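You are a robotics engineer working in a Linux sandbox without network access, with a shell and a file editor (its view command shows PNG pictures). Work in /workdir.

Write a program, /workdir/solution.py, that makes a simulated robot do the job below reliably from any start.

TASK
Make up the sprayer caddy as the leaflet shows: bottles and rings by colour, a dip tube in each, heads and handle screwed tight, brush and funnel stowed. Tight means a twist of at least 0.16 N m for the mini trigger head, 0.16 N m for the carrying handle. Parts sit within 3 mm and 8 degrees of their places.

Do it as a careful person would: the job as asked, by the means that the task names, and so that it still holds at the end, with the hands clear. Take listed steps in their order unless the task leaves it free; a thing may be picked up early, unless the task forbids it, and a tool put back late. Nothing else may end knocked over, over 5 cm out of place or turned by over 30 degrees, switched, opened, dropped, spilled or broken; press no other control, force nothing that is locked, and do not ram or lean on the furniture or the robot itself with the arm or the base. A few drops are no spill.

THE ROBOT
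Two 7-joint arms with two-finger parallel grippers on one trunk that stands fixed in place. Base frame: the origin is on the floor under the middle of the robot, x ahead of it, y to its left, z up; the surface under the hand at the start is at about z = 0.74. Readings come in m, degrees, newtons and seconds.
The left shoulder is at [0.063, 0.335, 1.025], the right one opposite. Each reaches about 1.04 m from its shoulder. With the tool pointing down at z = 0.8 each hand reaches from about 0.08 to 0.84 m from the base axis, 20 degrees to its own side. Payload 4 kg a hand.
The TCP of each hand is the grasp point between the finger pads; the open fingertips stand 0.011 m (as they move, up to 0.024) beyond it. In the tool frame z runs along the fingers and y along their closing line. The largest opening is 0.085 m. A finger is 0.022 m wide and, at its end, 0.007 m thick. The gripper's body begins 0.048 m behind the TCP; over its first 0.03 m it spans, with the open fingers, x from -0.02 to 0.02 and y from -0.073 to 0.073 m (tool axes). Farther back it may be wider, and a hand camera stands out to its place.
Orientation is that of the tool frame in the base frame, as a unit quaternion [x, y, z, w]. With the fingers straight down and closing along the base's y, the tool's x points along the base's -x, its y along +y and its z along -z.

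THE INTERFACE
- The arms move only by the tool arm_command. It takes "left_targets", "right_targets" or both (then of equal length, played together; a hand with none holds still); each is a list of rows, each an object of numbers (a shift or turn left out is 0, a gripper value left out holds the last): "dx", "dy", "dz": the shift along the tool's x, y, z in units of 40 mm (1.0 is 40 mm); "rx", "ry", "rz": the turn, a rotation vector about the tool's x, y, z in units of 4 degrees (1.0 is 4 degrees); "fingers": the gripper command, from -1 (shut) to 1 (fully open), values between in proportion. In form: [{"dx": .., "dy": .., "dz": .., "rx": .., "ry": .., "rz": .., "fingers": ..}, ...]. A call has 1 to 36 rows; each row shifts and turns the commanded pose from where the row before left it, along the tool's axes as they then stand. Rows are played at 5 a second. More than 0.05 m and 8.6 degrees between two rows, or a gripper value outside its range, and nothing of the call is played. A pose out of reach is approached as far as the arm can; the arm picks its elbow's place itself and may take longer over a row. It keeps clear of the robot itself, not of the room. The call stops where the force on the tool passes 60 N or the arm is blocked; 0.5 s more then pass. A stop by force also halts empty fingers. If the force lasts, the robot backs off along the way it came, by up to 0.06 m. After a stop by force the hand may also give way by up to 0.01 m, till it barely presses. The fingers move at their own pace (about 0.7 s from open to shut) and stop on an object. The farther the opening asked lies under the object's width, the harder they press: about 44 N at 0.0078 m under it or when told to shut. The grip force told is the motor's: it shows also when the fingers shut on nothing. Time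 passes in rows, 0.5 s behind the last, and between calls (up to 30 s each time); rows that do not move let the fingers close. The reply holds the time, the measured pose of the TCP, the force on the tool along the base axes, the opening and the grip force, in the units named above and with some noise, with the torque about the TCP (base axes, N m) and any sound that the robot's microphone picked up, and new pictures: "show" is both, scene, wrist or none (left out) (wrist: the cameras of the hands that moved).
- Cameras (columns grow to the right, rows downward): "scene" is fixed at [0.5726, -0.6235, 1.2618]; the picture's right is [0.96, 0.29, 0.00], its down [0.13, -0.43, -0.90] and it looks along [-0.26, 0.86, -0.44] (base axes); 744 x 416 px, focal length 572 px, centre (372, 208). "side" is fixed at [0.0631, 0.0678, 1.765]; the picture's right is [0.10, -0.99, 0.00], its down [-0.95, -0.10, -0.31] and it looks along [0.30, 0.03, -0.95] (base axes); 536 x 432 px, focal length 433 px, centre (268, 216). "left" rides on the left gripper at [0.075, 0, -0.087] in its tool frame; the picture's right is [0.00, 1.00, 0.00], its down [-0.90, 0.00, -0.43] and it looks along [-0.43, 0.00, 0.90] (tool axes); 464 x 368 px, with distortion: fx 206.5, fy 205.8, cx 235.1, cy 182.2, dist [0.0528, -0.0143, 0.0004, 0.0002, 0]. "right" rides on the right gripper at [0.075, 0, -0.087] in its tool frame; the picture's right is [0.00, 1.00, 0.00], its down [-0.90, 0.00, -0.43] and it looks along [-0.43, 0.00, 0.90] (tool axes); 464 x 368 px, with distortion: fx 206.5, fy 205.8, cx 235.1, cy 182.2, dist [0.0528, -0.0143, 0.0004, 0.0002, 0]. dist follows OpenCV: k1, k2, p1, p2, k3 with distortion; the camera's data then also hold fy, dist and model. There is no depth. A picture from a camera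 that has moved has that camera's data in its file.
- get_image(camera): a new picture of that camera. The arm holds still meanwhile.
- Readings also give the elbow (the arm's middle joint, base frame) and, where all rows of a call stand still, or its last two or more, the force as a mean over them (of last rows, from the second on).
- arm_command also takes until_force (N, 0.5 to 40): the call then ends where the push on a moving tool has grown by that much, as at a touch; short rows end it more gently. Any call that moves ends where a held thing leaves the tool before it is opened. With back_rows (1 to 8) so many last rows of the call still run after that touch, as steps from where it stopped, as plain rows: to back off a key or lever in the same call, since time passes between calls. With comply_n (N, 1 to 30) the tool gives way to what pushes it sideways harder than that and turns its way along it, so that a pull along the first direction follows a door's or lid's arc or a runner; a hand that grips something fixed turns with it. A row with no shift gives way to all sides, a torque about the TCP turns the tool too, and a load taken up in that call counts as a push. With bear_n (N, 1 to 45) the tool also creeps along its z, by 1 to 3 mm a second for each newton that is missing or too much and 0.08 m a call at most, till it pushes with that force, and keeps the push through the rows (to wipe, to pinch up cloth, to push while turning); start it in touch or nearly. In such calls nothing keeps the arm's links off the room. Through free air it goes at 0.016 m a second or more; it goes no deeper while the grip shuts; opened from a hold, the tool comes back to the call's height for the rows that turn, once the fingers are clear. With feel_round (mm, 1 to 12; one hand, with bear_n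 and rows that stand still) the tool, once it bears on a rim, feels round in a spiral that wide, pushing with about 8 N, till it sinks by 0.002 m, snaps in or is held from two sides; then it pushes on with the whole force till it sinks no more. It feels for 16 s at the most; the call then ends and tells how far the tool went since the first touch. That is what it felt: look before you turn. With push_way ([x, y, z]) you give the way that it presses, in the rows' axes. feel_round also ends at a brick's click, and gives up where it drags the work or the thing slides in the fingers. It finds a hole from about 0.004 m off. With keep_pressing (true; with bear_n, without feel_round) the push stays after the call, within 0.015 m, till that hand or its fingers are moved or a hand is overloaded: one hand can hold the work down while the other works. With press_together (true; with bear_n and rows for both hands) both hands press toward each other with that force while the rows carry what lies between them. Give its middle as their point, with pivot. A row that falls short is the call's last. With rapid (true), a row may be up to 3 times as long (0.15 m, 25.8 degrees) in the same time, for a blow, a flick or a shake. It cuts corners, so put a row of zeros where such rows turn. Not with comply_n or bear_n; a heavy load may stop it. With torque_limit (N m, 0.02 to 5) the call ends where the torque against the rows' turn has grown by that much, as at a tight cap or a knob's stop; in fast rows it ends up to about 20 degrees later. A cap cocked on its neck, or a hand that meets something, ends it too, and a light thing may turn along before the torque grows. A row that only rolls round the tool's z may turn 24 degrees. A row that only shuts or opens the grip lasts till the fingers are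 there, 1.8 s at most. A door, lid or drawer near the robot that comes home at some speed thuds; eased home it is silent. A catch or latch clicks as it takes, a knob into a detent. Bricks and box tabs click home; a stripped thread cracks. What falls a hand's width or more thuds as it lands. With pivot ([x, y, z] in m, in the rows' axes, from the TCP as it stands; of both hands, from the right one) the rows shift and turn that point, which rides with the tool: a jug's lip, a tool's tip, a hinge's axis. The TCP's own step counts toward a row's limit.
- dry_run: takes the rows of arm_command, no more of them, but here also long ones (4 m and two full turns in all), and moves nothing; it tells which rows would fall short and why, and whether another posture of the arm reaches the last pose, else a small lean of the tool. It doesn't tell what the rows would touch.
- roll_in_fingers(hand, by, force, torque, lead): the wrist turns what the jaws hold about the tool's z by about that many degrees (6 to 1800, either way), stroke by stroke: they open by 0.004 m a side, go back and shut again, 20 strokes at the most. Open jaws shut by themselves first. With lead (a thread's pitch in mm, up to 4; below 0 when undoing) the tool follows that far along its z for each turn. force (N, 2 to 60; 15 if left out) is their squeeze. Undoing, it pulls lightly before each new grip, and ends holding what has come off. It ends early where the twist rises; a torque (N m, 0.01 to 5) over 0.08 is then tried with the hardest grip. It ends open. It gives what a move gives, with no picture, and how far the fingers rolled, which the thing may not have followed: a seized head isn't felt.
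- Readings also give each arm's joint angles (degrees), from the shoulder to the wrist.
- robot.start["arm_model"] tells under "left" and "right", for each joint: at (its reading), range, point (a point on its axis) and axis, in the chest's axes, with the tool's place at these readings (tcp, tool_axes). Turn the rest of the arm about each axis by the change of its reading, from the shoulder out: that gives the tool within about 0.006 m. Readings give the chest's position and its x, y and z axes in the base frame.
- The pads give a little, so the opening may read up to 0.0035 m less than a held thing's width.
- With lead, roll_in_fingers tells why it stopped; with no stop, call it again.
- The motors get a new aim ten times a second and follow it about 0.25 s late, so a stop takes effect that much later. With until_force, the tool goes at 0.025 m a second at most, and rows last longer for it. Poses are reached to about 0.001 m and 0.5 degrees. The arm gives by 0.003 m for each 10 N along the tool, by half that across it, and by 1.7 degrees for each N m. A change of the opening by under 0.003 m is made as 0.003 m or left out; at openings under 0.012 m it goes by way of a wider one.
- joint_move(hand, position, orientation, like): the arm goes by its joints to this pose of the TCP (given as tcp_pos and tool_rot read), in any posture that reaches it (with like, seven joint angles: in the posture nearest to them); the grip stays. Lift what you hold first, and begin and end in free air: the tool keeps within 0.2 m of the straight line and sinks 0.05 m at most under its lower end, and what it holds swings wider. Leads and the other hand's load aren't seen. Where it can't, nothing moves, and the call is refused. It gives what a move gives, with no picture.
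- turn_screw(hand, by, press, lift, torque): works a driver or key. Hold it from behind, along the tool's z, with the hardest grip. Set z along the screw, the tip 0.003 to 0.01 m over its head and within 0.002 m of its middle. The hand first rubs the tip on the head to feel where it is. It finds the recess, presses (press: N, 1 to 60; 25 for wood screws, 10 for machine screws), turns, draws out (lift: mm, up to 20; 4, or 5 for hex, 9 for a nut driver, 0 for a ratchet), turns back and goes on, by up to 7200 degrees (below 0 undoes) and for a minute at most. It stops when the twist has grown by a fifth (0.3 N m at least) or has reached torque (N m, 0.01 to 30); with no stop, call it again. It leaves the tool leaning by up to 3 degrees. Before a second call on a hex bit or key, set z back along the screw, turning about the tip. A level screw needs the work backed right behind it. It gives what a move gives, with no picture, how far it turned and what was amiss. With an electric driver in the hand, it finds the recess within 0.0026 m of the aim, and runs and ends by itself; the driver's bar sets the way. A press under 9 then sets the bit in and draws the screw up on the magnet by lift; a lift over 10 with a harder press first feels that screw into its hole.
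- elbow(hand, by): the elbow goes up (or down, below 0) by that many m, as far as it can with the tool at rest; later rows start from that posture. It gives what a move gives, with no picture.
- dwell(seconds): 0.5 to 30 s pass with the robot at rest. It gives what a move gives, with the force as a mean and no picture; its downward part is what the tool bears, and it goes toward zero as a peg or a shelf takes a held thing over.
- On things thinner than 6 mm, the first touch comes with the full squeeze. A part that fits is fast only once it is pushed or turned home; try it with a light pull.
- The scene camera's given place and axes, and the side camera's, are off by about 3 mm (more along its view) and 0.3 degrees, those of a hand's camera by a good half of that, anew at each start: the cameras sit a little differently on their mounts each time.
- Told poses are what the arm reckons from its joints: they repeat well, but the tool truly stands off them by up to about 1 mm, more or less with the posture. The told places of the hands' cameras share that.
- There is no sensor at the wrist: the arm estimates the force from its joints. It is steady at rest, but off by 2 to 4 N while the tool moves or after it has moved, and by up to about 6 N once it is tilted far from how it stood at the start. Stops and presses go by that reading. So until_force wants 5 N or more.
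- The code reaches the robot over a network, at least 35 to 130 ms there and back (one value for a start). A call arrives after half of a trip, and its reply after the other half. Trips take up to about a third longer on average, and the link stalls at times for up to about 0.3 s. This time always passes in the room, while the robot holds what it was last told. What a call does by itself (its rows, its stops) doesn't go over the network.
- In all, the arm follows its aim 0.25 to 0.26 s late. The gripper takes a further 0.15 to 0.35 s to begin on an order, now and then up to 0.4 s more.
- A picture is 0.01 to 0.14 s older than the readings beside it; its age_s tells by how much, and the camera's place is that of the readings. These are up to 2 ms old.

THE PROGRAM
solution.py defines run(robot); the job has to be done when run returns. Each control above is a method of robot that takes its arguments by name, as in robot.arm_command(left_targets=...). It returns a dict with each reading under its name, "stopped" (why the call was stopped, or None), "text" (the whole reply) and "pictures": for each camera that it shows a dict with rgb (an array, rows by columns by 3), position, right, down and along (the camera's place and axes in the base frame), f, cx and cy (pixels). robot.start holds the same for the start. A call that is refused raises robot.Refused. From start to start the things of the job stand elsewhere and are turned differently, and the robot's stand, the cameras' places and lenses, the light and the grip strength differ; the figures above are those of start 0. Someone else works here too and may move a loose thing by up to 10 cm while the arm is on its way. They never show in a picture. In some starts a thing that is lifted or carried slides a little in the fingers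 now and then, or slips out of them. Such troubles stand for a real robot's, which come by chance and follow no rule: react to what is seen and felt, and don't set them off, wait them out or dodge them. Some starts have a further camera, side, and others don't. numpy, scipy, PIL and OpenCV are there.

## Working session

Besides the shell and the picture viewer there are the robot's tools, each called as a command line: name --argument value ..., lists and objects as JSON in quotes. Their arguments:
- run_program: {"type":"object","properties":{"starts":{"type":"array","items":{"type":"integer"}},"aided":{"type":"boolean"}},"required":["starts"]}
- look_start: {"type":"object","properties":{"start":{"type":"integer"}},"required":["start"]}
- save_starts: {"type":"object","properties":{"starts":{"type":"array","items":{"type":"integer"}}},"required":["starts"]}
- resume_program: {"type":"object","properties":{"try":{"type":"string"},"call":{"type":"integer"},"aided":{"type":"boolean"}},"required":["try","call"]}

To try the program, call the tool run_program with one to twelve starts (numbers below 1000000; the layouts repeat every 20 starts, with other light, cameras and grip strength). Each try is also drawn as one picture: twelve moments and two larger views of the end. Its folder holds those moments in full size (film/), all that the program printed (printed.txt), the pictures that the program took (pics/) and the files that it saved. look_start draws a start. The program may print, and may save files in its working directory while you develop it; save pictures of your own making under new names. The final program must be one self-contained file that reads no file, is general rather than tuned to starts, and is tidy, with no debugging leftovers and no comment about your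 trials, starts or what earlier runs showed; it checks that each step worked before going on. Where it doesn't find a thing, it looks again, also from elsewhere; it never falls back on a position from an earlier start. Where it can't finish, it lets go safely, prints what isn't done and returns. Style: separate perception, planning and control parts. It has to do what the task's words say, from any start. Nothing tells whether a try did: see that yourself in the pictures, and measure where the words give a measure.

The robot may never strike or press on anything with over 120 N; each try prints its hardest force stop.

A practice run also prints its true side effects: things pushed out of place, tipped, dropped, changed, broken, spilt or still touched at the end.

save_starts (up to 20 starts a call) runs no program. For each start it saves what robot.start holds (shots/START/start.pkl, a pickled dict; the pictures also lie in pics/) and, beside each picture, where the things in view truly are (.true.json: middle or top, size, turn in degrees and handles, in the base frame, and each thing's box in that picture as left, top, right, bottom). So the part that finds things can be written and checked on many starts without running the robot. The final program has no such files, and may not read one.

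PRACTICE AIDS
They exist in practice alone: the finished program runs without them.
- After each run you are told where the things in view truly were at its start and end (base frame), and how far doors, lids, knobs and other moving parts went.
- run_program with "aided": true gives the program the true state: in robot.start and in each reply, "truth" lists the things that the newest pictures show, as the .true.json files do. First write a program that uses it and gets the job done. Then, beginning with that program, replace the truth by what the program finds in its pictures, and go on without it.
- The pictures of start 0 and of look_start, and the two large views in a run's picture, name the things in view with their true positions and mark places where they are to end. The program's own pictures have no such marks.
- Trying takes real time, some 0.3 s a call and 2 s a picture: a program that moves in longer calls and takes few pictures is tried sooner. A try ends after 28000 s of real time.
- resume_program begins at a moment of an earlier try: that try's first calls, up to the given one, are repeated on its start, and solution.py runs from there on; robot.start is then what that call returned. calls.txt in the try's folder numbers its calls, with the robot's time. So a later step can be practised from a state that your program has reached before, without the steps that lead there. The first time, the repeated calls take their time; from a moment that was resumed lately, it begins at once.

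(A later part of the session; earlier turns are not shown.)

```bash
cd /workdir && cat src/c3_scene.py && cat src/g_job.py
```

```text
# ======================================================================================
# Perception: what is on the table, kept up to date
# ======================================================================================

FIXED = ("unseen", "neighbours", "leaflet")
PERCHES = dict(tube=10 * MM, brush=8 * MM, funnel=8 * MM, head=11 * MM)      # heights in the rack or on a peg
SURE = (0.7, 0.4, 0.25), (0.3, 0.8, 0.5)      # how well (mm, degrees) the pose in the hand of a part that stood is known
UNSURE = (1.2, 0.4, 1.0), (0.7, 3.0, 1.5)     # and that of one that lay, was handed over or has slid


@dataclass
class Bench:
    """The limits of the table top."""
    wall: float             # the y of the wall on the left
    edge: float = None      # the x of the near edge, if that has been seen

    @property
    def bears_from(self):
        """The x from which on the table is sure to be there."""
        return self.edge or 0.33

    @property
    def corners(self):
        return [self.edge or 0.21, -0.32], [0.92, self.wall]


@dataclass
class Hold:
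    """What is known of a part's pose in the hand from the way it was taken."""
    pose: np.ndarray
    spread: tuple
    tolerance: float = 3.0      # pixels by which the part may be off in the next picture without having slid
    taps: int = 0               # tries at the slot's mouth that have missed with this hold
    LEAST_SUPPORT = 0.42


def upright(T, height):
    return pose([*T[:2, 3], height], swing(T[:3, 2], Z) @ T[:3, :3])


def is_at(T, seat, tolerance):
    return gap(T, seat) < tolerance and angle_between(T[:3, 2], Z) < 7


def settle(thing):
    """Puts a thing back on what it rests on, so that errors of height and tilt do not add up from fit to fit."""
    floors = [TABLE + height for height in (0, PERCHES.get(thing.kind, 0)) if abs(thing.pose[2, 3] - TABLE - height) < 4 * MM]
    if floors and angle_between(thing.pose[:3, 2], Z) < 4 and thing.kind != "funnel":
        thing.pose = upright(thing.pose, floors[0])
    else:
        thing.pose = shifted(thing.pose, max(0, TABLE - carry(thing.pose, thing.shape.corners)[:, 2].min()) * Z)
    return thing


class Scene:
    """The things that are known, and how far the caddy has been made up."""

    def __init__(self, bench):
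        self.bench = bench
        self.things = [make("unseen", pose([0, 0, TABLE]))]
        self.last_seen = []     # things that are no longer where they were
        self.slots = [Slot(kind, pocket) for kind in FITS for pocket in (POCKETS if kind in ("bottle", *ON_BOTTLE) else [None])]

    def one(self, kind):
        return next((thing for thing in self.things if thing.kind == kind), None)

    def others(self, *things):
        return [thing for thing in self.things if thing not in things]

    def load(self, hand):
        return next((thing for thing in self.things if thing.hand == hand), None)

    @property
    def seated(self):
        return [slot.part for slot in self.slots if slot.part]

    @property
    def resting(self):
        return [thing for thing in self.things if not thing.hand]

    def loose(self, kind, colour=None):
        return [thing for thing in self.others(*self.seated) if (thing.kind, thing.colour) == (kind, colour)]

    def slot(self, kind, pocket):
        return next(slot for slot in self.slots if (slot.kind, slot.pocket) == (kind, pocket))

    def stack(self, slot):
        """The parts in the slot's pocket."""
        return [other.part for other in self.slots if other.pocket == slot.pocket and other.part]

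    def area(self, centre=(0.5, 0.1), reach=1.0):
        """The corners of the part of the table that lies round a point."""
        return np.clip(np.array(centre)[:2] + [[-reach], [reach]], *self.bench.corners)

    def tiles(self):
        """Nine areas that cover the table between them."""
        low, high = self.area()
        return [self.area(low + (high - low) * share, 0.16) for share in itertools.product((1 / 6, 1 / 2, 5 / 6), repeat=2)]

    def seat(self, slot):
        """The pose of a part that has just been set into the slot."""
        return self.one("caddy").pose @ pose([*slot.spot, slot.height])

    def berth(self, slot):
        """The pose of the slot's part after the turns that it has been given."""
        return self.seat(slot) @ pose(-slot.sunk * Z, turn(Z, slot.spin))

    def reseat(self):
        """Lets the parts in the caddy follow it."""
        for slot in self.slots:
            if slot.part:
                slot.part.pose = self.berth(slot)

    def made_up(self, place):
        """The caddy together with what has been put in, as one thing."""
        parts = [(slot.kind, slot.colour, (*slot.spot, slot.height - slot.sunk), slot.spin)
                 for slot in self.slots if slot.part]
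        return Thing("caddy", made_up_shape(tuple(parts)), place)

    def put_in(self, slot, part, place):
        slot.part, part.hand = part, None
        slot.spin = heading((invert(self.seat(slot)) @ place)[:3, 0])
        if slot.kind == "bottle":
            slot.spin -= wrap(slot.spin, 90)
        self.reseat()

    def lose(self, thing):
        """Forgets a thing's place; the parts in the caddy go with it."""
        self.things = self.others(thing, *self.seated * (thing.kind == "caddy"))
        self.last_seen.append(thing)

    def vacate(self, slot, for_sure=False):
        """Notes that the slot's part is not where it was put."""
        self.lose(slot.part)
        slot.part, slot.done, slot.tried = None, False, not for_sure

    def add(self, thing):
        """Takes in a thing that has been found. One that has dropped into a slot of its kind stays there."""
        self.things.append(settle(make(thing.kind, thing.pose, thing.colour)))
        if thing.kind == "caddy":
            self.things += self.seated
            self.reseat()
        elif thing.kind == "rack" and not self.one("neighbours"):
            self.things.append(make("neighbours", thing.pose))
        for slot in self.tried_slots(thing):
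            if is_at(thing.pose, self.berth(slot), 7 * MM if slot.fit.thread else 4 * MM):
                self.put_in(slot, self.things[-1], thing.pose)

    def tried_slots(self, thing):
        """The empty slots into which a thing may have dropped."""
        return [slot for slot in self.slots
                if slot.tried and not slot.part and (slot.kind, slot.colour) == (thing.kind, thing.colour) and self.one("caddy")]

    def usual_places(self, kind):
        rack = self.one("rack")
        places = np.array([rack.pose @ pose(np.array(place) * MM) for place in RACK_PLACES.get(kind, []) if rack])
        return places[is_vacant(make(kind, np.eye(4)), places, self.things)] if len(places) else []

    def find(self, views, kind, colour=None, area=None, fallen=False):
        """Searches the views for one more thing of a kind, and adds it if the sighting that is returned is credible.

        A fallen thing may have come to rest on others, at any angle, or in one of its own slots.
        """
        thing = self.made_up(np.eye(4)) if kind == "caddy" else make(kind, np.eye(4), colour)
        guesses, floors = list(self.usual_places(kind)), [TABLE + 4 * MM * (kind == "head")]
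        if fallen:
            floors += [TABLE + height for height in (0.035, 0.06, 0.085, 0.11)]
            guesses += [self.berth(slot) @ spin for slot in self.tried_slots(thing)
                        for spin in (spins(0) if slot.fit.thread else [np.eye(4)])]
        for place in self.usual_places(kind) if kind != "funnel" else ():
            sighting = examine(Evidence(views, self.things), thing.at(place), (3, 3, 0.7), 0.01)
            if sighting.credible:
                break
        else:
            sighting = search(views, self.things, thing, self.area() if area is None else area, floors, guesses, fallen)
        if sighting.credible:
            self.add(sighting.thing)
        return sighting

    def recheck(self, thing, views, near):
        """Tells whether a resting thing may still be there. Good views of it, or a clear shift, correct its pose."""
        if thing.kind == "caddy":
            self.reseat()
        evidence = Evidence(views, self.others(thing))
        trusted = near and (stands(thing) or len(views) > 1)
        sighting = examine(evidence, thing.at(thing.pose), *freedom(thing))
        in_sight = sighting.in_sight or sighting.edges > 100
        if in_sight and (sighting.support < 0.62 or (trusted and thing.kind == "head")):
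            sighting = polish(evidence, sighting, *freedom(thing), tries=2 * (sighting.support < 0.62))
        if len(views) > 1:
            latest = judge(evidence.only(views[-1:]), sighting.thing)
            if latest.in_sight and latest.support < 0.3:        # it has been moved since the earlier views
                return self.recheck(thing, views[-1:], near)
        has_shifted = np.linalg.norm((sighting.thing.centre - thing.centre)[:2]) > 5 * MM
        if sighting.credible and (trusted or has_shifted):
            thing.pose = sighting.thing.pose
            settle(thing)
            self.reseat()
        return sighting.credible or not in_sight or (sighting.support > 0.44 and not has_shifted)

    def review(self, views, focus, reach=0.05):
        """Fits the things round a point anew and glances at the others; those that have gone are lost and returned."""
        gone = []
        for thing in self.others(*self.seated):
            if thing.hand or thing.kind in FIXED:
                continue
            near = thing.shape.distance(carry(invert(thing.pose), [focus]))[0] <= reach
            if not near:
                if len(views) > 1 or thing.kind in ("tube", "brush") or not views[0].covers(*views[0].project(thing.centre), 10):
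                    continue
                match, seen = Evidence(views, self.others(thing)).match(thing, thing.pose[None])
                if seen[0] < 0.4 or match[0] > -0.25:
                    continue
            if not self.recheck(thing, views, near):
                gone.append(thing)
        for thing in gone:
            self.lose(thing)
        return gone

    def follow_caddy(self, slot, views, axis_point):
        """Catches up with the turn that the caddy may have made along with the slot's tight thread."""
        caddy = self.one("caddy")
        self.reseat()
        whole, evidence = self.made_up(caddy.pose), Evidence(views, self.others(caddy, *self.seated))
        best = max((examine(evidence, whole.at(turned(caddy.pose, Z, -angle, axis_point)), *freedom(caddy))
                    for angle in range(0, 26, 5)), key=lambda sighting: sighting.support)
        if best.support > 0.45:
            caddy.pose = settle(best.thing).pose
            self.put_in(slot, slot.part, slot.part.pose)

    def measure_load(self, part, view, hold):
        """Fits a held part in its hand. It is near the pose in which it was taken, unless it has slid since."""
        evidence = Evidence([view], self.others(part))
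        down = np.abs(view.tools[part.hand][2, :3]) * [1, 0, 1]
        pinch = pinch_point(view.openings[part.hand])

        def refit(T, shift=(2, 0.5, 2), tilt=(0.7, 3, 1), blurs=FINE):
            return examine(evidence, part.at(T, part.hand), shift, tilt, pinch, blurs)

        best = examine(evidence, part.at(hold.pose, part.hand), *hold.spread, blurs=FINE)
        slid = refit(part.pose, np.hypot(0.5, 4 * down), (0.7, 10, 1), MEDIUM)
        if best.support < 0.6 or view.shift(part, (slid if slid.quality > best.quality + 0.04 else best).thing) > hold.tolerance:
            starts = np.array([shifted(turned(part.pose, Y, angle, pinch), 4.5 * MM * way)
                               for angle in range(-72, 73, 4) for way in (0 * X, X, -X, Z, -Z, 2.2 * down)])
            rough = [refit(T, blurs=(2.5, 1.2)) for T in starts[np.argsort(-evidence.match(part, starts)[0])[:70]]]
            starts = [option.thing.pose for option in sorted(rough, key=lambda option: -option.weight)]
            slid = max([slid] + [refit(T) for T in distinct(part, starts, 2.5 * MM, 5)],
                       key=lambda option: option.weight - 0.06 * best.edges * ramp(view.shift(part, option.thing), 2.5, 5))
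            shift = view.shift(part, slid.thing)
            if shift > hold.tolerance and slid.weight > best.weight + best.edges * np.interp(shift, [2.5, 5], [-0.02, 0.06]):
                best, hold.pose, hold.spread = slid, slid.thing.pose, UNSURE
        if best.support > Hold.LEAST_SUPPORT:
            part.pose, hold.tolerance = best.thing.pose, 1.6
        return best

    def shows_end(self, part, view):
        """Whether the other things leave the view of a held part's leading end free."""
        ring = box((-4 * MM, 4 * MM), (-4 * MM, 4 * MM), [0])
        return not view.hidden(carry(view.placed(part), ring), self.others(part)).any()

    def register(self, view):
        """Corrects a fixed camera's view so that it shows the caddy where the hands have found it; False if it does not show it."""
        caddy = self.one("caddy")
        whole, evidence = self.made_up(caddy.pose), Evidence([view], self.others(caddy, *self.seated))
        steps = np.arange(-24, 25, 3) * MM
        starts = np.array([shifted(caddy.pose, offset) for offset in box(steps, steps, [0]) @ view.pose[:3, :3].T])
        sighting = examine(evidence, whole.at(starts[np.argmax(evidence.match(whole, starts)[0])]), 4, 0.3, blurs=FINE)
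        view.pose = caddy.pose @ invert(sighting.thing.pose) @ view.pose
        return sighting.support > 0.55

    def cross_check(self, part, own, across, hold):
        """Fits a held part once more, with a view from across the table: its own hand's camera is a poor judge of depth."""
        evidence, pinch = Evidence([own, across], self.others(part)), pinch_point(own.openings[part.hand])
        found = examine(evidence, part.at(part.pose, part.hand), (4, 0.5, 4), (0.7, 5, 1), pinch).thing
        if judge(evidence.only([across]), found).support > 0.6:
            if difference(part, part.pose, found.pose) > 2 * MM:
                hold.pose, hold.spread = found.pose, UNSURE
            part.pose = found.pose

    def measure_offered(self, part, views, own):
        """Fits a held part as the other hand's camera sees it, and returns that sighting.

        That camera looks at a head's top and cannot tell its height, so there the holding hand's own view has a say.
        """
        is_head = part.kind == "head"
        evidence, spread = Evidence(views + [own] * is_head, self.others(part)), (3, min(6, np.degrees(0.004 / part.shape.radius)))
        sighting = examine(evidence, part.at(part.pose, part.hand), *spread, blurs=COARSE)
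        sighting = polish(evidence, sighting, *spread, tries=2 + 5 * (sighting.support < 0.65))
        return examine(evidence.only(views), sighting.thing, 0.7, 1, blurs=FINE) if is_head else sighting

    def aim(self, slot, views):
        """The slot's seat as the views show it. A bottle has play in its pocket, and so has the tube in the bottle."""
        self.reseat()
        seat = self.seat(slot)
        if slot.kind in ON_BOTTLE:
            stack = self.stack(slot)
            unknowns = [Unknown(part, (1.0, 1.0, 0.7), (0.01, 0.01, 1.5)) for part in stack]
            fit_edges(unknowns, views, self.things, blurs=FINE)
            shares = [dict(bottle=1.0, ring=0.5, tube=2.0)[part.kind] for part in stack]
            seat[:2, 3] = np.average([part.pose[:2, 3] for part in stack], axis=0, weights=shares)
            self.reseat()
        return seat

    def has_risen(self, slot, view, rise):
        """Whether the view shows the ring under a slot so much higher than it should sit."""
        ring, evidence = self.slot("ring", slot.pocket).part, Evidence([view], self.others(*self.resting))
        low, high = (evidence.match(ring, shifted(ring.pose, height * Z)[None])[0][0] for height in (0, rise))
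        return high > low

    def inspect(self, slot, views):
        """Tells whether the slot's part is seen where it belongs. Of a screwed part, it also measures the spin."""
        self.reseat()
        part, evidence = slot.part, Evidence(views, self.others(slot.part))
        spread = (1.5, 1.5, 2), (1.5, 1.5, 8 if slot.fit.thread else 2)
        sighting = examine(evidence, part.at(part.pose), *spread)
        if slot.fit.thread and sighting.support < 0.55:
            sighting = max((examine(evidence, part.at(part.pose @ spin), *spread) for spin in spins(0)), key=lambda s: s.support)
        found = sighting.thing.pose
        if slot.fit.thread and sighting.credible:
            slot.spin = heading((invert(self.seat(slot)) @ found)[:3, 0])
            self.reseat()
        return sighting.support > 0.45 and is_at(found, part.pose, 4 * MM)
# ======================================================================================
# The job
# ======================================================================================

class Job:
    """Fills the caddy's slots in the leaflet's order."""

    PATIENCE = 8        # failures after which a slot is given up

    def __init__(self, robot):
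        self.body = Body(robot)
        self.scene = Scene(Bench(self.nearest_wall()))
        self.pilot = Pilot(self.body, self.scene)
        self.hands = Hands(self.body, self.scene, self.pilot)
        self.slot = None        # the one that is being worked on
        self.sought = []        # lost things that have been looked for

    def nearest_wall(self):
        """The wall on the left can be no nearer than the left arm stands at the start."""
        hand = carry(self.body.tool("left"), whole_hand(WIDEST).corners)[:, 1].max()
        arm = self.body.arms["left"].balls(self.body.joints("left"))[0][:, 1].max() + Arm.GIRTH
        return max(hand, arm, self.body.arms["left"].shoulder[1] + 0.12) + 5 * MM

    def wanted(self, kind, colour):
        """How many things of a kind and colour the job needs but has not found."""
        needed = sum((slot.kind, slot.colour) == (kind, colour) and not slot.part for slot in self.scene.slots)
        return (needed if kind in FITS else 1) - len(self.scene.loose(kind, colour))

    def find_all(self, views, kind, colour=None, **where):
        """Searches the views for what is wanted of a kind; if they fall short, returns the best false trail."""
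        while self.wanted(kind, colour) > 0:
            sighting = self.scene.find(views, kind, colour, **where)
            if not sighting.credible:
                return sighting
        return None

    def survey(self):
        scene = self.scene
        fixed = [self.body.view(camera, picture) for camera, picture in self.body.robot.start["pictures"].items()
                 if camera not in HANDS]
        views = self.pilot.scan_table()
        for hand in HANDS:
            own = [view for view in views if view.hand == hand]
            error = self.body.calibrate(hand, sorted(own, key=lambda view: view.pose[2, 2])[:2])
            for view in own:
                view.pose = view.pose @ error
        scene.bench = Bench(find_wall(views) or scene.bench.wall, find_edge(views))
        scene.things = scene.others(scene.one("unseen"))
        self.find_all(views, "caddy")
        self.find_all(views + fixed, "leaflet", area=np.array([[0.65, -0.15], [1.0, 0.45]]))
        for kind in ("rack", "board"):
            self.find_all(views, kind)
        for kind, colour in itertools.product(("bottle", "ring"), POCKETS):
            self.find_all(views + fixed * (kind == "bottle"), kind, colour)
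        for kind in ("handle", "tube", "brush"):
            self.find_all(views, kind)
        board = scene.one("board")
        views = [view for view in views if view.hand == "right"]
        if board:
            along = board.pose[:3, 0] * np.sign(board.pose[0, 0])
            stations = (0.12, PITCHED), (0.06, FACING), (-0.06, FACING), (-0.17, FACING)
            views += self.pilot.scan("right", [(*(board.centre + offset * along)[:2], 0.9, lean) for offset, lean in stations])
        self.find_all(views, "funnel")
        if board:
            self.find_all(views, "head", area=np.clip(board.centre[:2] + [[-0.28, -0.14], [0.28, 0.14]], *scene.area()))

    def hunt(self, kind, colour):
        """Looks for what is missing: round where it was last, all over the table, and closely at what looked most like it."""
        scene = self.scene

        def look_round(point, reach, fallen):
            views, area = self.pilot.scan_round(point), scene.area(point, reach)
            if self.find_all(views, kind, colour, area=area) and fallen:
                self.find_all(views, kind, colour, area=scene.area(point, 0.1), fallen=True)

        for old in [thing for thing in scene.last_seen if (thing.kind, thing.colour) == (kind, colour)]:
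            if self.wanted(kind, colour) > 0:
                look_round(old.centre, 0.16, kind in FITS)
        if self.wanted(kind, colour) > 0:
            views = self.pilot.scan_table()
            trails = [self.find_all(views, kind, colour, area=area) for area in [scene.area(), *scene.tiles()]]
            trails = sorted((trail for trail in trails if trail and trail.in_sight), key=lambda trail: -trail.quality)
            for place in distinct(trails[0].thing, [trail.thing.pose for trail in trails], 0.1, 2) if trails else ():
                if self.wanted(kind, colour) > 0:
                    look_round(carry(place, trails[0].thing.shape.centre), 0.08, kind in FITS)
        if self.wanted(kind, colour) <= 0:
            scene.last_seen = [thing for thing in scene.last_seen if (thing.kind, thing.colour) != (kind, colour)]

    def catch_up(self):
        """Looks for what has gone from its place, so that the hands can keep clear of it."""
        while news := [thing for thing in self.scene.last_seen if thing not in self.sought]:
            self.sought += [thing for thing in news if thing.name == news[0].name]
            self.hunt(news[0].kind, news[0].colour)
        if not self.scene.one("caddy"):
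            self.hunt("caddy", None)
        if not self.scene.one("caddy"):
            raise Trouble("the caddy is nowhere to be seen")

    def choose(self, slots):
        """The slot, part and plan to go on with, and the least room that the plan leaves."""
        for least_room, detours in ((1.5 * MM, False), (1.5 * MM, True), (0.3 * MM, True), (-1 * MM, True)):
            best = Plan(), None, None
            for slot in slots if slots[0].colour else slots[:1]:
                for part in self.scene.loose(slot.kind, slot.colour):
                    plan = self.hands.planner(part, least_room).plan(slot, self.scene.seat(slot), detours=detours)
                    best = min(best, (plan, slot, part), key=lambda option: option[0].cost)
                    if best[0].cost < (2.3 if part.pose[2, 2] < 0.9 else 0.8):
                        return *best, least_room
            if best[0].start:
                return *best, least_room
        for part in self.scene.loose(slots[0].kind, slots[0].colour):       # it may have been mistaken: look for it anew
            self.scene.lose(part)
        raise Trouble(f"no way to take and fit the {slots[0].name}")

    def carry_on(self, slot, part):
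        """Takes a held part one step nearer to its slot. One that is held badly is put down, to be taken anew."""
        for least_room in (1.5 * MM, 0.0) if self.hands.doubts < 2 else ():
            step = self.hands.planner(part, least_room).plan(slot, self.scene.seat(slot), self.hands.held(part)).step
            if isinstance(step, Meeting):
                return self.hands.hand_over(part, step)
            if step:
                return self.hands.fit(part, slot, step) if step.in_slot else self.hands.set_down(part, step)
        slot.failures += 0.5
        return self.hands.put_away(part)

    def advance(self, slots):
        """One step towards filling one of the slots, which are all of a kind."""
        part = self.scene.load("left") or self.scene.load("right")
        if not part:
            slots = sorted(slots, key=lambda slot: (not slot.part, slot.failures))
            self.slot = slots[0]
        self.catch_up()
        if part:
            return self.carry_on(self.slot, part)
        if self.slot.part:
            return self.hands.go_on(self.slot)
        if not self.scene.loose(self.slot.kind, self.slot.colour):
            self.hunt(self.slot.kind, self.slot.colour)
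            self.slot.failures += 2 * (not self.scene.loose(self.slot.kind, self.slot.colour))
        plan, self.slot, part, least_room = self.choose(slots)
        return self.hands.take(part, plan.start, least_room)

    def recover(self):
        """Sorts out what the hands hold after a step that failed, and looks whether things still stand as they did."""
        target, self.hands.target = self.hands.target, None
        for hand in HANDS:
            self.body.rest(hand)
            if self.scene.load(hand) and not self.body.holds(hand):
                self.hands.release(self.scene.load(hand))
                target = None
            elif self.body.holds(hand) and not self.scene.load(hand):
                self.hands.let_go(hand, min(WIDEST, self.body.opening(hand) + 0.014))
        if target:
            self.hands.misses.append(target.tool)
            self.hands.doubts += 0.5 * (not target.in_slot)
            if not self.scene.load(target.hand):
                self.scene.review(self.pilot.scan_round(target.tool[:3, 3]), target.tool[:3, 3], 0.1)

    def attempt(self, step, *arguments):
        """Runs a step and returns how much of a failure it was, from 0 to 1."""
        try:
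            step(*arguments)
            return 0.0
        except Moved as moved:
            print(f"Not where it was: {moved}.")
            return 0.5
        except Exception as trouble:
            print(f"Trouble: {trouble}.")
            if step != self.recover:
                self.attempt(self.recover)
            return 1.0

    def open_slots(self, kind):
        """The slots of a kind that are still worth a try and have all that goes under them."""
        slots = self.scene.slots
        return [slot for k, slot in enumerate(slots) if slot.kind == kind and not slot.done and slot.failures < self.PATIENCE
                and all(other.done for other in slots[:k] if slot.pocket and other.pocket == slot.pocket)]

    def empty_hands(self):
        for hand, _ in itertools.product(HANDS, range(10)):
            if self.scene.load(hand):
                self.attempt(self.hands.put_away, self.scene.load(hand))

    def run(self):
        if self.attempt(self.survey):
            self.attempt(self.survey)
        for kind in FITS:
            while slots := self.open_slots(kind):
                failure = self.attempt(self.advance, slots)
                for slot in [self.slot] if self.slot in slots else slots:
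                    slot.failures += failure
                if self.slot.failures >= self.PATIENCE:
                    self.empty_hands()
        for hand in HANDS:
            self.attempt(self.pilot.park, hand)
        undone = [slot.name for slot in self.scene.slots if not slot.done]
        print("Not done: " + ", ".join(undone) + "." if undone else "The caddy is made up.")


def run(robot):
    cv2.setNumThreads(1)
    Job(robot).run()
```

```bash
cd /workdir && cat src/d_arm.py src/f1_body.py src/f2_moves.py src/e2_grasps.py
```

```text
# ======================================================================================
# Planning: the arms
# ======================================================================================

class Arm:
    """Kinematics of one arm. Joint angles are in degrees; all methods take batches."""

    # Working range of the joints: elbow up and wrist unflipped, so that postures connect smoothly.
    LOW = np.array([-150.0, -40.0, -100.0, 14.0, -155.0, 14.0, -166.0])
    HIGH = np.array([150.0, 95.0, 100.0, 141.0, 155.0, 112.0, 166.0])
    GIRTH = 0.065       # radius of the links

    def __init__(self, model, start):
        chest = pose(start["chest position"], np.array(start["chest axes"]).T)
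        self.zero = np.array(model["at"])
        self.points = carry(chest, model["point"])
        self.axes = unit(np.array(model["axis"]) @ chest[:3, :3].T)
        self.tool = chest @ pose(model["tcp"], orthonormal(np.array(model["tool_axes"]).T))
        self.skews = np.array([np.cross(np.eye(3), axis) for axis in self.axes])
        self.shoulder = self.points[1]
        self.trunk = self.shoulder + np.outer([-0.2, -0.1, 0.0, 0.08], Z)     # balls that stay wherever the arm goes
        self.upper_arm = np.linalg.norm(self.points[3] - self.points[1])
        self.forearm = np.linalg.norm(self.points[5] - self.points[3])
        self.wrist_to_tcp = np.linalg.norm(self.tool[:3, 3] - self.points[5])

    def forward(self, q):
        """Tool poses, joint points and joint axes."""
        angles = np.radians(np.atleast_2d(q) - self.zero)
        n = len(angles)
        R, t = np.tile(np.eye(3), (n, 1, 1)), np.zeros((n, 3))
        points, axes = np.empty((n, 7, 3)), np.empty((n, 7, 3))
        sin, cos = np.sin(angles)[..., None, None], np.cos(angles)[..., None, None]
        for j, skew in enumerate(self.skews):
            points[:, j], axes[:, j] = R @ self.points[j] + t, R @ self.axes[j]
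            R = R @ (np.eye(3) + sin[:, j] * skew + (1 - cos[:, j]) * (skew @ skew))
            t = points[:, j] - R @ self.points[j]
        T = np.tile(np.eye(4), (n, 1, 1))
        T[:, :3, :3], T[:, :3, 3] = R @ self.tool[:3, :3], R @ self.tool[:3, 3] + t
        return T, points, axes

    def _linearise(self, q, goals):
        T, points, axes = self.forward(q)
        spin = Rotation.from_matrix(goals[:, :3, :3] @ T[:, :3, :3].transpose(0, 2, 1)).as_rotvec()
        error = np.hstack([goals[:, :3, 3] - T[:, :3, 3], 0.3 * spin])
        J = np.concatenate([np.cross(axes, T[:, None, :3, 3] - points), 0.3 * axes], axis=2)
        inverse = J @ np.linalg.inv(J.transpose(0, 2, 1) @ J + 1e-4 * np.eye(6))
        return error, J, inverse

    def _first_guess(self, goals):
        wrist = goals[:, :3, 3] - self.wrist_to_tcp * goals[:, :3, 2] - self.shoulder
        a, b = self.upper_arm, self.forearm
        span = np.clip(np.linalg.norm(wrist, axis=1), 0.2, 0.995 * (a + b))
        q = np.zeros((len(goals), 7))
        q[:, 0] = np.sign(self.axes[0, 2]) * np.degrees(np.arctan2(wrist[:, 1], wrist[:, 0]))
        q[:, 1] = angle_between(wrist, Z) - np.degrees(np.arccos((a * a + span ** 2 - b * b) / (2 * a * span)))
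        q[:, 3] = 180 - np.degrees(np.arccos((a * a + b * b - span ** 2) / (2 * a * b)))
        q[:, 5] = 60
        for joint, column in ((4, 2), (5, 2), (6, 0)):
            T, _, axes = self.forward(q)
            axis, have, want = axes[:, joint], T[:, :3, column], goals[:, :3, column]
            along = np.sum(have * axis, 1) * np.sum(want * axis, 1)
            q[:, joint] += np.degrees(np.arctan2(np.sum(np.cross(have, want) * axis, 1),
                                                 np.sum(have * want, 1) - along))
        return q

    def solve(self, goals):
        """A relaxed posture for each goal and its margin to the working range (negative: out of reach)."""
        goals = np.asarray(goals).reshape(-1, 4, 4)
        q = self._first_guess(goals)
        for step in range(16):
            error, J, inverse = self._linearise(q, goals)
            relax = np.zeros_like(q)
            if step < 13:
                relax[:, 2] = -0.15 * q[:, 2]
                relax += 1.2 * (np.maximum(self.LOW + 20 - q, 0) - np.maximum(q - self.HIGH + 20, 0))
                relax[:, 6] = 0
                relax = np.radians(np.clip(relax, -20, 20))
            wanted = error - np.einsum("nji,nj->ni", J, relax)
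            q = q + np.clip(np.degrees(relax + np.einsum("nji,ni->nj", inverse, wanted)), -25, 25)
        q = wrap(q)
        missed = np.linalg.norm(self._linearise(q, goals)[0], axis=1) > 1 * MM
        return q, np.where(missed, -99.0, self.margin(q))

    def follow(self, q, path):
        """The postures that least joint motion gives along a path of tool poses; None if it falls short."""
        postures, q = [], np.array([q], float)
        for goal in path:
            for _ in range(3):
                error, _, inverse = self._linearise(q, goal[None])
                q = q + np.degrees(inverse[0] @ error[0])
            if np.linalg.norm(error) > 4 * MM:
                return None
            postures.append(q[0])
        return np.array(postures)

    def margin(self, q):
        return np.minimum(q - self.LOW, self.HIGH - q).min(axis=-1)

    def balls(self, q):
        """Centres of the balls that stand for the upper arm and the forearm."""
        joints = self.forward(q)[1][:, [1, 3, 5]]
        shares = np.linspace(0.2, 1, 5)[:, None]
        return (joints[:, :-1, None] * (1 - shares) + joints[:, 1:, None] * shares).reshape(len(joints), -1, 3)
# ======================================================================================
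# Control: the robot's calls
# ======================================================================================

class Trouble(Exception):
    """A step did not go as planned."""


class Body:
    """The robot's arms, grippers and cameras, with their latest readings."""

    ROW = dict(dx=0.04, dy=0.04, dz=0.04, rx=4.0, ry=4.0, rz=4.0)     # the units of a row
    GIVE = 0.33 * MM                                                   # of the arm along the tool, for each newton

    def __init__(self, robot):
        self.robot, self.readings = robot, robot.start
        self.arms = {hand: Arm(robot.start["arm_model"][hand], robot.start) for hand in HANDS}
        self.mounts = {hand: np.eye(4) for hand in HANDS}
        self.aims = {hand: self.tool(hand) for hand in HANDS}
        self.table_colours = {}

    def tool(self, hand):
        return pose(self.readings[f"{hand}_tcp_pos"], Rotation.from_quat(self.readings[f"{hand}_tool_rot"]).as_matrix())

    def joints(self, hand):
        return np.array(self.readings[f"{hand}_joint angles"])

    def opening(self, hand):
        return min(self.readings[f"{hand}_opening"], WIDEST)

    def twist(self, hand):
        """The torque that works against a tightening turn."""
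        return self.readings[f"{hand}_torque"][2]

    def push(self, hand):
        return self.readings[f"{hand}_force"][2]

    def holds(self, hand):
        return self.readings[f"{hand}_grasp_force"] > 6 and self.opening(hand) > 0.7 * MM

    def command(self, hand, rows, **options):
        """Plays rows of any number; False if something stopped them."""
        for first in range(0, len(rows), 36):
            self.readings = self.robot.arm_command(**{f"{hand}_targets": rows[first:first + 36]}, **options)
            if self.readings["stopped"]:
                return False
        return True

    def track(self, hand, goal, pressing=False):
        """Keeps track of the commanded pose, from which the next rows count. The arm stands a little off it."""
        tool = self.tool(hand)
        if pressing:
            self.aims[hand] = pose([*goal[:2, 3], tool[2, 3] - self.GIVE * self.push(hand)],
                                   turn(Z, heading(tool[:3, 0]) - heading(goal[:3, 0])) @ goal[:3, :3])
        elif self.readings["stopped"] or gap(goal, tool) > 1.5 * MM or turn_between(goal, tool) > 1:
            self.aims[hand] = tool
        else:
            self.aims[hand] = blend(goal, tool, 0.3)

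    def play(self, hand, poses, still=0, **options):
        """Moves the tool through poses, one row each, and then waits for some rows."""
        rows, poses = [], [self.aims[hand], *poses]
        for A, B in zip(poses, poses[1:]):
            step = invert(A) @ B
            amounts = [*step[:3, 3], *np.degrees(rotation_vector(step[:3, :3]))]
            rows.append({name: float(amount / size) for (name, size), amount in zip(self.ROW.items(), amounts)})
        arrived = self.command(hand, rows + [dict(dx=0.0)] * still, **options)
        self.track(hand, poses[-1], "bear_n" in options)
        return arrived

    def move(self, hand, *stops, step=0.045, **options):
        """Moves the tool in straight lines through the stops."""
        poses = [T for A, B in zip([self.aims[hand], *stops], stops) for T in line(A, B, step)]
        return self.play(hand, poses, **options)

    def move_joints(self, hand, poses, postures):
        """Moves the arm by its joints. A way that the robot refuses is halved, since rows would let the elbow stray."""
        goal, half = poses[-1], len(poses) // 2
        try:
            self.readings = self.robot.joint_move(hand=hand, position=goal[:3, 3].tolist(), like=postures[-1].tolist(),
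                                                  orientation=Rotation.from_matrix(goal[:3, :3]).as_quat().tolist())
        except self.robot.Refused:
            if half < 2:
                return self.move(hand, *poses)
            return self.move_joints(hand, poses[:half], postures[:half]) and self.move_joints(hand, poses[half:], postures[half:])
        self.track(hand, goal)
        return not self.readings["stopped"]

    def grip(self, hand, opening):
        self.command(hand, [dict(fingers=float(np.clip(2 * opening / WIDEST - 1, -1, 1)))])

    def rest(self, hand):
        self.play(hand, [], still=2)

    def relax(self, hand):
        """Ends a push or a twist."""
        self.move(hand, self.tool(hand))

    def view(self, camera, picture):
        view = View(picture, self.mounts.get(camera, np.eye(4)), camera if camera in HANDS else None,
                    {hand: self.tool(hand) for hand in HANDS}, {hand: self.opening(hand) for hand in HANDS},
                    self.table_colours.get(camera))
        self.table_colours[camera] = view.table_colour
        return view

    def look(self, camera):
        return self.view(camera, self.robot.get_image(camera=camera)["pictures"][camera])

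    def calibrate(self, hand, views):
        """Corrects the hand camera's place, also in the views that are given."""
        error = mount_error(views)
        self.mounts[hand] = self.mounts[hand] @ error
        return error
# ======================================================================================
# Control: getting about and looking round
# ======================================================================================

GUARD = 12.0        # the push, in newtons, at which a move among the things gives up
PITCHED = turn(Y, -25) @ FACING         # the hand's camera looks straight down


class Pilot:
    """Moves the hands along planned routes and takes the pictures that the scene needs."""

    def __init__(self, body, scene):
        self.body, self.scene = body, scene

    def posture(self, hand):
        return Posture(self.body.joints(hand), self.body.tool(hand), self.body.opening(hand), self.scene.load(hand))

    def space(self, hand):
        arm, other = self.body.arms[OTHER[hand]], self.posture(OTHER[hand])
        return Space(self.body.arms[hand], self.scene.resting + other.bodies(), self.scene.bench,
                     np.vstack([arm.balls(other.joints)[0], arm.trunk]))

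    def check_load(self, hand):
        part = self.scene.load(hand)
        if part and not self.body.holds(hand):
            raise Trouble(f"the {part.name} slipped out of the {hand} hand")

    def creep(self, hand, *stops, still=0):
        """A straight move that gives up at a touch."""
        arrived = self.body.move(hand, *stops, step=0.01, still=still, until_force=GUARD)
        self.check_load(hand)
        if not arrived:
            raise Trouble(f"the {hand} hand met something on its way")

    def route(self, hand, goal):
        return Router(self.space(hand), self.posture(hand), goal).find()

    def follow(self, hand, legs):
        posture = self.posture(hand)
        for leg in legs:
            start, end = self.body.tool(hand), leg.poses[-1]
            if leg.postures is not None:
                arrived = self.body.move_joints(hand, leg.poses, leg.postures)
            elif posture.lowest(end) < min(OPEN_AIR, posture.lowest(start) + 0.02):
                arrived = self.body.move(hand, end, step=0.01, until_force=GUARD)
            else:
                arrived = self.body.move(hand, end, step=0.03 if posture.lowest(start) < OPEN_AIR else 0.045)
            self.check_load(hand)
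            if not arrived or gap(self.body.tool(hand), end) > 0.01:
                raise Trouble(f"the {hand} hand was held up on its way")

    def rise(self, hand):
        """Lifts a hand that is down among the things by a little; False if it is above them already."""
        is_low = self.posture(hand).lowest(self.body.tool(hand)) < OPEN_AIR
        if is_low:
            self.creep(hand, shifted(self.body.tool(hand), 0.04 * Z))
        return is_low

    def travel(self, hand, goal):
        legs = self.route(hand, goal)
        if legs is None and self.rise(hand):
            legs = self.route(hand, goal)
        if legs is None:
            raise Trouble(f"no free route for the {hand} hand")
        self.follow(hand, legs)

    def park(self, hand):
        if gap(self.body.tool(hand), PARKED[hand]) > 0.01:
            self.travel(hand, PARKED[hand])

    def look(self, hand):
        self.body.rest(hand)
        self.check_load(hand)
        return self.body.look(hand)

    def reach_any(self, hand, tools):
        """Moves the hand to the first of the tool poses that it can get to; False if there is none."""
        space, posture = self.space(hand), self.posture(hand)
        q, margins = self.body.arms[hand].solve(tools)
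        for T, usable in zip(tools, (margins > 2) & (space.elbow_room(q) > 0.012)):
            if usable and space.carrying(T, posture.opening, posture.load) > Router.MARGIN:
                legs = self.route(hand, T)
                if legs is not None:
                    self.follow(hand, legs)
                    return True
        return False

    def look_from(self, hand, tools):
        return self.look(hand) if self.reach_any(hand, tools) else None

    def overlook(self, hand, tool, point):
        """Views (one or none) from straight above a point, with the hand turned as it will be for its work there."""
        aside = (point - carry(tool, CAMERA[:3, 3])) * [1, 1, 0]
        rise = max(0.02, OPEN_AIR + 0.005 - self.posture(hand).lowest(tool))
        view = self.look_from(hand, [shifted(tool, share * aside + (rise + more) * Z)
                                     for share in (1, 0.6, 0) for more in (0, 0.03, 0.06)])
        return [view] if view else []

    def scan(self, hand, stations):
        """Views from those of the stations (x, y, z, rotation) that the hand can get to, or near to."""
        views = []
        for *place, rotation in stations:
            inward = unit([0.45 - place[0], self.body.arms[hand].shoulder[1] / 2 - place[1], 0])
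            views.append(self.look_from(hand, [pose(place + pull * inward + rise * Z, rotation)
                                               for pull in (0, 0.04, 0.08) for rise in (0, 0.03, 0.06)]))
        return [view for view in views if view]

    def scan_table(self):
        """Views of the whole table from both hands, which also calibrate their cameras."""
        left = min(0.33, self.scene.bench.wall - 0.1)
        stations = dict(left=[(0.375, left, 1.02, FACING), (0.49, left, 1.0, PITCHED), (0.49, 0.18, 1.0, PITCHED), (0.375, 0.18, 1.02, FACING)],
                        right=[(0.375, -0.22, 1.02, FACING), (0.51, -0.22, 1.0, PITCHED), (0.51, -0.02, 1.0, PITCHED), (0.375, -0.02, 1.02, FACING)])
        views = []
        for hand in HANDS:
            self.park(OTHER[hand])
            if not self.scene.load(hand):
                self.body.grip(hand, WIDEST)
            views += self.scan(hand, stations[hand])
        return views

    def scan_round(self, point, height=0.95):
        """Views of the table round a point from the nearer hand, or the one that is empty."""
        hand = min(HANDS, key=lambda hand: abs(self.body.arms[hand].shoulder[1] - point[1]) + 0.3 * bool(self.scene.load(hand)))
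        self.park(OTHER[hand])
        if not self.scene.load(hand):
            self.body.grip(hand, WIDEST)
        x, y = np.clip(point[:2], [0.3, -0.25], [0.62, self.scene.bench.wall - 0.12])
        return self.scan(hand, [(x + dx, y + dy, height, FACING) for dx, dy in ((-0.07, -0.06), (0.03, 0.0), (-0.07, 0.06))])
# ======================================================================================
# Planning: grasps
# ======================================================================================

@dataclass(eq=False)
class Grasp:
    tool: np.ndarray    # the tool's pose in the part's frame
    width: float
    cost: float
    final: bool         # whether the part can be fitted with it


def pinches(width, edge, tilts, sides=(0,), end=1, overlap=6.0, offset=0.0, cost=0.0, final=False):
    """Grasps across a part's z axis, given in millimetres.

    The fingers come from the top (end 1) or the bottom (end -1), lean by the tilt, and reach as far as the edge.
    Coming from the side, they pass the axis by the overlap. The offset moves them along their closing line.
    """
    grasps = []
    for tilt, side, flip in itertools.product(tilts, sides, (1, -1)):
        radial, closing = turn(Z, side).T[:2]
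        sin, cos = np.sin(np.radians(tilt)), np.cos(np.radians(tilt))
        approach, across = sin * radial - end * cos * Z, cos * radial + end * sin * Z
        corner = np.interp(tilt, [0, 15, 45, 70, 90], [-11, -5, 0, overlap / 2, overlap]) * radial + edge * Z
        tcp = (corner + 11 * across + offset * closing) * MM - fingertip(width * MM) * approach
        axes = np.array([np.cross(flip * closing, approach), flip * closing, approach]).T
        grasps.append(Grasp(pose(tcp, axes), width * MM, cost + (tilt / 100 if final else 0), final))
    return grasps


def clamps(width, middle, closing, overlap=4.0, cost=0.0):
    """Grasps from both sides (y) of a part, closing along its x or z through a point, given in millimetres."""
    grasps = []
    for side, lean, flip in itertools.product((1, -1), (0, 20, -20, 40, -40), (1, -1)):
        approach = turn(closing, lean) @ (side * Y)
        tcp = (np.array(middle) + overlap * approach) * MM - fingertip(width * MM) * approach
        axes = np.array([np.cross(flip * closing, approach), flip * closing, approach]).T
        grasps.append(Grasp(pose(tcp, axes), width * MM, cost + abs(lean) / 200, False))
    return grasps


def shows_end(shape, grasp):
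    """How much the hand's own camera sees of the end of the part that goes in first."""
    end = shape.corners[shape.corners[:, 2] < shape.low[2] + 4 * MM]
    in_tool = carry(invert(grasp.tool), end)
    in_camera = carry(invert(CAMERA), in_tool)
    seen = np.abs(in_camera[:, 1]) < 0.8 * in_camera[:, 2]
    seen &= ~hand_shape(round(grasp.width, 3), False).hides(CAMERA[:3, 3], in_tool)
    return (seen & ~shape.hides(carry(grasp.tool, CAMERA[:3, 3]), end)).mean()


@lru_cache(maxsize=None)
def grasps_of(kind):
    around = range(0, 360, 30)
    if kind == "bottle":
        grasps = (pinches(42, 48, (0, 15, 30, 45), final=True)
                  + pinches(19.4, 84, (0, 15, 30), sides=(0, 30, 60), cost=0.6, final=True)
                  + pinches(42, 8, (70, 90), overlap=10, cost=0.2) + pinches(42, 30, (70, 90), overlap=10, end=-1, cost=0.2))
    elif kind == "ring":
        grasps = pinches(32, 1.8, (0, 10, 20, 30, 45), final=True)
    elif kind == "tube":
        grasps = (pinches(12, 87.5, (0, 12, 24, 36), final=True) + pinches(12, 87.5, (60, 90), overlap=4, cost=0.3)
                  + pinches(13, 82, (60, 90), end=-1, overlap=4, cost=0.3) + pinches(4.2, 25, (90,), overlap=2, cost=0.5))
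    elif kind == "brush":
        grasps = (pinches(14.7, 80, (0, 15, 30, 45, 60), final=True) + pinches(14.7, 88, (30, 45, 60), cost=0.3, final=True)
                  + pinches(11.8, 10, (70, 90), overlap=4, cost=0.2) + pinches(11.8, 45, (45, 70), end=-1, overlap=4, cost=0.2))
    elif kind == "funnel":
        grasps = (pinches(44, 55, (0, 20, 40, 60), final=True) + pinches(4.6, 56, (0,), offset=19.7, cost=0.3, final=True)
                  + pinches(44, 55, (90,), overlap=8, cost=0.2) + pinches(8.6, 26, (45, 70, 90), end=-1, overlap=4, cost=0.3)
                  + pinches(44, 68, (45, 70), end=-1, cost=0.4))
    elif kind == "handle":
        grasps = pinches(16.2, 131, (0,), final=True) + pinches(16.2, 131, (25, 45), sides=(0, 180), cost=0.3)
        for edge in (40, 65, 90):
            grasps += pinches(14, edge, (50, 70, 90), around, cost=abs(edge - 65) / 200)
            grasps += pinches(14, edge + 22, (50, 70), around, end=-1, cost=abs(edge - 65) / 200)
    else:
        grasps = (pinches(18.4, 29, (0,), final=True)
                  + pinches(18.4, 29, (25, 45, 70, 90), sides=(0, 180), overlap=10, cost=0.4)
                  + pinches(27, 8, (45, 70, 90), range(0, 360, 15), end=-1, overlap=7, cost=0.25)
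                  + pinches(27, 14, (0, 25, 45, 70, 90), range(0, 360, 15), end=-1, overlap=7)
                  + pinches(27, 11, (70, 90), range(0, 360, 15), end=-1, overlap=3, cost=0.35)
                  + pinches(27, 1, (45, 70), around, overlap=7, cost=0.3)
                  + clamps(45.8, (2, 0, 22.9), Z, cost=0.3) + clamps(49.5, (9.8, 0, 38), X, cost=0.5))
    shape = shape_of(kind, "red")
    part = [Thing(kind, shape, np.eye(4))]
    grasps = [grasp for grasp in grasps if grasp.width < 5 * MM and kind == "funnel"
              or separation(whole_hand(grasp.width + 0.008), grasp.tool, part) > 1 * MM]
    shown = {grasp: shows_end(shape, grasp) for grasp in grasps if grasp.final}
    for grasp, share in shown.items():
        grasp.cost += 0.7 * ramp(share / max(shown.values()), 0.65, 0.1)
    return grasps
```

```bash
cd /workdir && cat dev/t77.py; cat dev/t76.py; cat dev/t73.py; cat dev/sum.sh; ls runs | tail -30; ls runs/032_start45; cat runs/032_start45/printed.txt | tail -40
```

```text
import glob,re,pickle,numpy as np
P=['green','yellow','red','blue']; R=[];H=[]
wrap=lambda a,p=360:(a+p/2)%p-p/2
for d in sorted(glob.glob('/workdir/runs/03[012]_start*')):
    L=open(d+'/log.txt').read().split('\n')
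    for i,l in enumerate(L):
        m=re.search(r'THREAD True sunk ([-\d.]+) wound (\d+)',l)
        if m: first=int(m.group(2))
        m=re.search(r'tight (\w+) from (\S+) turned (\d+) spin (\S+)',l)
        if m: kind=m.group(1); start=float(m.group(2))+first*(kind=='head'); turned=int(m.group(3))
        m=re.search(r'DONE (head at the (\w+) pocket|handle)',l)
        if m and 'CHECKPOINT' in L[i+1]:
            cp=pickle.load(open(d+'/cp/'+L[i+1].split()[-1]+'.pkl','rb'))
            k=12+P.index(m.group(2)) if m.group(2) else 16
            (R if m.group(2) else H).append((turned,round(wrap(cp['slots'][k][1]-start),1)))
R=np.array(sorted(R)); print(' '.join(f'{a:.0f}:{b:.0f}' for a,b in R)); print(' '.join(f'{a:.0f}:{b:.0f}' for a,b in sorted(H)))
from cp import *
import re
runs=sorted(glob.glob('/workdir/runs/032_start*'))+sorted(glob.glob('/workdir/runs/031_start*'))
for d in runs[int(sys.argv[1])::2]:
    L=open(d+'/log.txt').read().split('\n'); run=d.split('/')[-1]
    k=[i for i,l in enumerate(L) if 'DONE handle' in l]
    if not k: continue
    call=int(L[k[0]+1].split()[-1]); j=load_cp(run,call); sc=j.scene
    if not sc.one('caddy'): continue
    out=f"{run} caddy {sc.one('caddy').pose[:2,3]} yaw {heading(sc.one('caddy').pose[:3,0]):.0f}"
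    for mode in ('as run','leaflet'):
        if mode=='leaflet':
            for s in sc.slots:
                if s.fit.thread: s.spin=180
            sc.reseat()
        for kind in ('funnel','brush'):
            slot=sc.slot(kind,None); part=(sc.loose(kind) or [make(kind,pose([0,0,2]))])[0]; p=j.hands.planner(part)
            ends=p.fittings(slot,sc.seat(slot),p.nodes); b=cheapest(ends.values())
            plan=p.plan(slot,sc.seat(slot))
            out+=f"\n   {mode:8s}{kind:7s} n{len(ends)} {sd(b)} way {b and (b.way*1000).round()} open {b and b.opening:.3f} plan {plan.cost:.2f}" if b else f"\n   {mode} {kind} NONE"
    print(out,flush=True)
import glob,re,numpy as np
for d in sorted(glob.glob('/workdir/runs/032_start*'))[:6]:
    L=open(d+'/log.txt').read().split('\n'); seq=[]; name=''; hand=''
    for l in L:
        if ' FIT head' in l or ' FIT handle' in l: seq=[]; w=l.split(); name=w[7] if 'head' in l else 'handle'; hand='left' if ' left ' in l else 'right'
        m=re.search(r'wind ([\d.]+) twist ([-\d.]+) w([\d.]+)',l)
        if m: seq.append(tuple(map(float,m.groups())))
        if '  tight ' in l and 'head' in l:
            idle=np.median([t for a,t,w in seq if a<670]); w0=seq[2][2]
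            print(d[-2:],name[:3],hand[0],l.split('tight head')[1],'|',' '.join(f"{a:.0f}:{(t-idle)*100:.0f}{'*' if w>w0+.00015 else ''}" for a,t,w in seq if a>690))
#!/bin/bash
# sum.sh RUN FROM TO [width]: main events between two sim times
awk -v a=${2:-0} -v b=${3:-99999} '{t=$1+0} t>=a && t<=b' /workdir/runs/$1/log.txt | grep -v '    \. ' | grep -v '   \. ' | grep -E "${5:-PRINT|TAKE|FIT|DONE| in:|HUNT|SETDOWN|HANDOVER|PUTAWAY|RETIGHT| load|inspect| tight|offered|search|False|Error|REFUSED}" | cut -c1-${4:-170}
030_start23
030_start26
030_start30
030_start31
030_start32
030_start33
030_start34
030_start35
030_start36
030_start37
031_start34
031_start35
031_start37
031_start38
031_start39
031_start40
031_start41
031_start42
031_start43
031_start44
032_start45
032_start46
032_start47
032_start48
032_start49
032_start50
032_start51
032_start52
032_start53
032_start56
calls.txt
cp
film
film.png
log.txt
ov
pics
printed.txt
solution.py
views.pkl
739s Trouble: the head at the green pocket does not go in.
1595s Trouble: the funnel slipped out of the right hand.
1756s The caddy is made up. 
sim 1756 cpu 121 real 3290 calls 1040 mem 186
```

```bash
cd /workdir && python3 dev/t73.py; python3 dev/t77.py; ls v | head -50
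```

```text
45 gre l  from 95 turned 749 spin -44 | 690:4 700:4 710:4 714:-3 718:-3 722:20 726:24 730:24 734:20 738:11* 742:22* 746:30* 749:29*
45 yel l  from -55 turned 746 spin 170 | 690:-5 700:-3 710:-17 714:9 718:-8 722:-4 726:7 730:9 734:17* 738:33* 741:40* 746:37*
45 red l  from 125 turned 738 spin -3 | 690:14 700:3 710:12 714:7 718:29 722:12 726:14 730:26 734:27* 738:38*
45 blu l  from -55 turned 745 spin 170 | 700:5 710:10 714:-3 718:6 721:-2 725:-3 729:12 733:17* 737:18* 741:32* 745:42*
46 gre r  from -160 turned 721 spin 89 | 700:-12 709:10 713:24 717:29* 721:43*
46 red l  from 125 turned 721 spin 13 | 700:-3 710:-10 714:24 718:49 721:40*
46 blu r  from -10 turned 753 spin -153 | 699:-2 710:2 714:-4 718:-2 722:6 725:2 730:6 733:18 737:8 741:18 745:22* 749:38* 753:36*
46 yel l  from -55 turned 724 spin -169 | 700:10 710:2 714:4 717:40* 721:52* 724:62*
47 gre l  from 140 turned 721 spin 29 | 700:-14 709:5 713:30 717:41 721:68
47 yel l  from 35 turned 753 spin -168 | 700:6 710:0 714:2 718:6 722:4 725:10 729:2 733:15 737:15 741:20 745:22* 749:36* 753:52*
47 red l  from 140 turned 753 spin -4 | 700:-11 710:0 714:5 718:9 722:0 726:-9 730:10 734:14 737:19 741:20 745:19 749:39* 753:41*
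47 blu l  from -25 turned 716 spin -131 | 700:1 709:30 713:34 716:43*
48 gre r  from -130 turned 739 spin 101 | 698:1 708:9 712:13 716:11 720:15 724:-4 728:6 732:29 736:35* 739:37*
48 yel l  from 15 turned 717 spin -102 | 700:8 709:31 713:27* 717:51*
48 red r  from 65 turned 741 spin -66 | 700:4 710:3 713:3 718:6 722:8 726:3 730:7* 733:20* 737:29* 741:32*
48 blu l  from 5 turned 718 spin -103 | 690:0 700:7 709:38* 714:16* 718:34*
49 gre r  from -160 turned 749 spin 60 | 700:15 710:8 714:3 718:5 722:10 726:2 729:16 734:29 738:19 741:33* 745:30* 749:52*
49 yel l  from -45 turned 749 spin 166 | 690:3 700:1 710:-9 714:2 718:-3 722:3 726:1 730:9 734:15 738:15* 742:26* 746:25* 749:36*
49 red l  from 125 turned 722 spin 14 | 690:-8 700:-12 710:22 714:30 718:26* 722:32*
49 blu l  from -40 turned 717 spin -147 | 694:3 704:-1 713:26* 717:48*
50 gre r  from 155 turned 745 spin 19 | 690:-6 700:7 710:5 714:2 718:-2 722:9 726:7 730:7 734:13 737:35* 742:19* 745:26*
50 red l  from 125 turned 717 spin 18 | 690:-4 700:5 710:14 714:23* 718:30*
50 blu l  from -55 turned 753 spin 162 | 690:-8 700:-5 710:2 714:5 718:-8 722:8 726:9 730:11 734:16* 738:14* 741:16* 746:21* 749:26* 753:33*
50 yel r  from 20 turned 745 spin -116 | 699:-2 710:-2 714:-3 718:4 722:7 726:15 729:16 733:11* 737:23* 741:26* 745:29*
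716:5 716:5 716:6 717:4 717:4 717:4 717:4 717:4 717:4 717:4 717:5 717:6 717:6 717:6 717:6 717:7 718:5 720:1 721:0 721:0 721:1 721:1 721:2 721:2 721:2 721:3 721:4 721:4 721:4 721:7 722:4 724:-2 724:-0 725:-1 725:-0 734:-12 736:-14 737:-16 738:-16 739:-18 739:-18 741:-21 741:-20 741:-19 741:-19 741:-19 741:-19 742:-21 742:-21 742:-21 742:-20 742:-20 742:-20 742:-19 743:-22 744:-22 745:-25 745:-24 745:-24 745:-24 745:-24 745:-24 745:-23 745:-23 745:-23 745:-23 745:-23 745:-23 745:-22 745:-22 745:-22 745:-22 745:-22 746:-25 746:-23 746:-23 746:-22 749:-29 749:-28 749:-28 749:-28 749:-28 749:-28 749:-28 749:-27 749:-27 749:-27 749:-27 749:-27 749:-26 749:-26 749:-26 749:-26 749:-25 749:-25 749:-25 749:-24 750:-26 753:-31 753:-31 753:-31 753:-31 753:-30 753:-30 753:-29 753:-29 753:-28 753:-28 753:-27 753:-27 753:-27 757:-34 757:-33 758:-34 765:-42 839:-114
1080:-1 1080:-0 1080:-0 1081:-1 1081:-0 1081:-0 1081:-0 1081:0 1081:0 1081:0 1081:0 1081:0 1081:0 1081:0 1083:-1 1083:-0 1084:-1 1084:-0 1084:0 1084:0 1084:0 1085:-0 1085:-0 1085:0 1085:-0 1085:0 1085:0 1088:-0 1089:-0
a.png
lay_0.png
lay_1.png
lay_2.png
lay_3.png
left.png
m.png
m0.png
m1.png
m2.png
right.png
scene.png
side.png
side_0.png
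side_1.png
side_2.png
side_3.png
side_4.png
```

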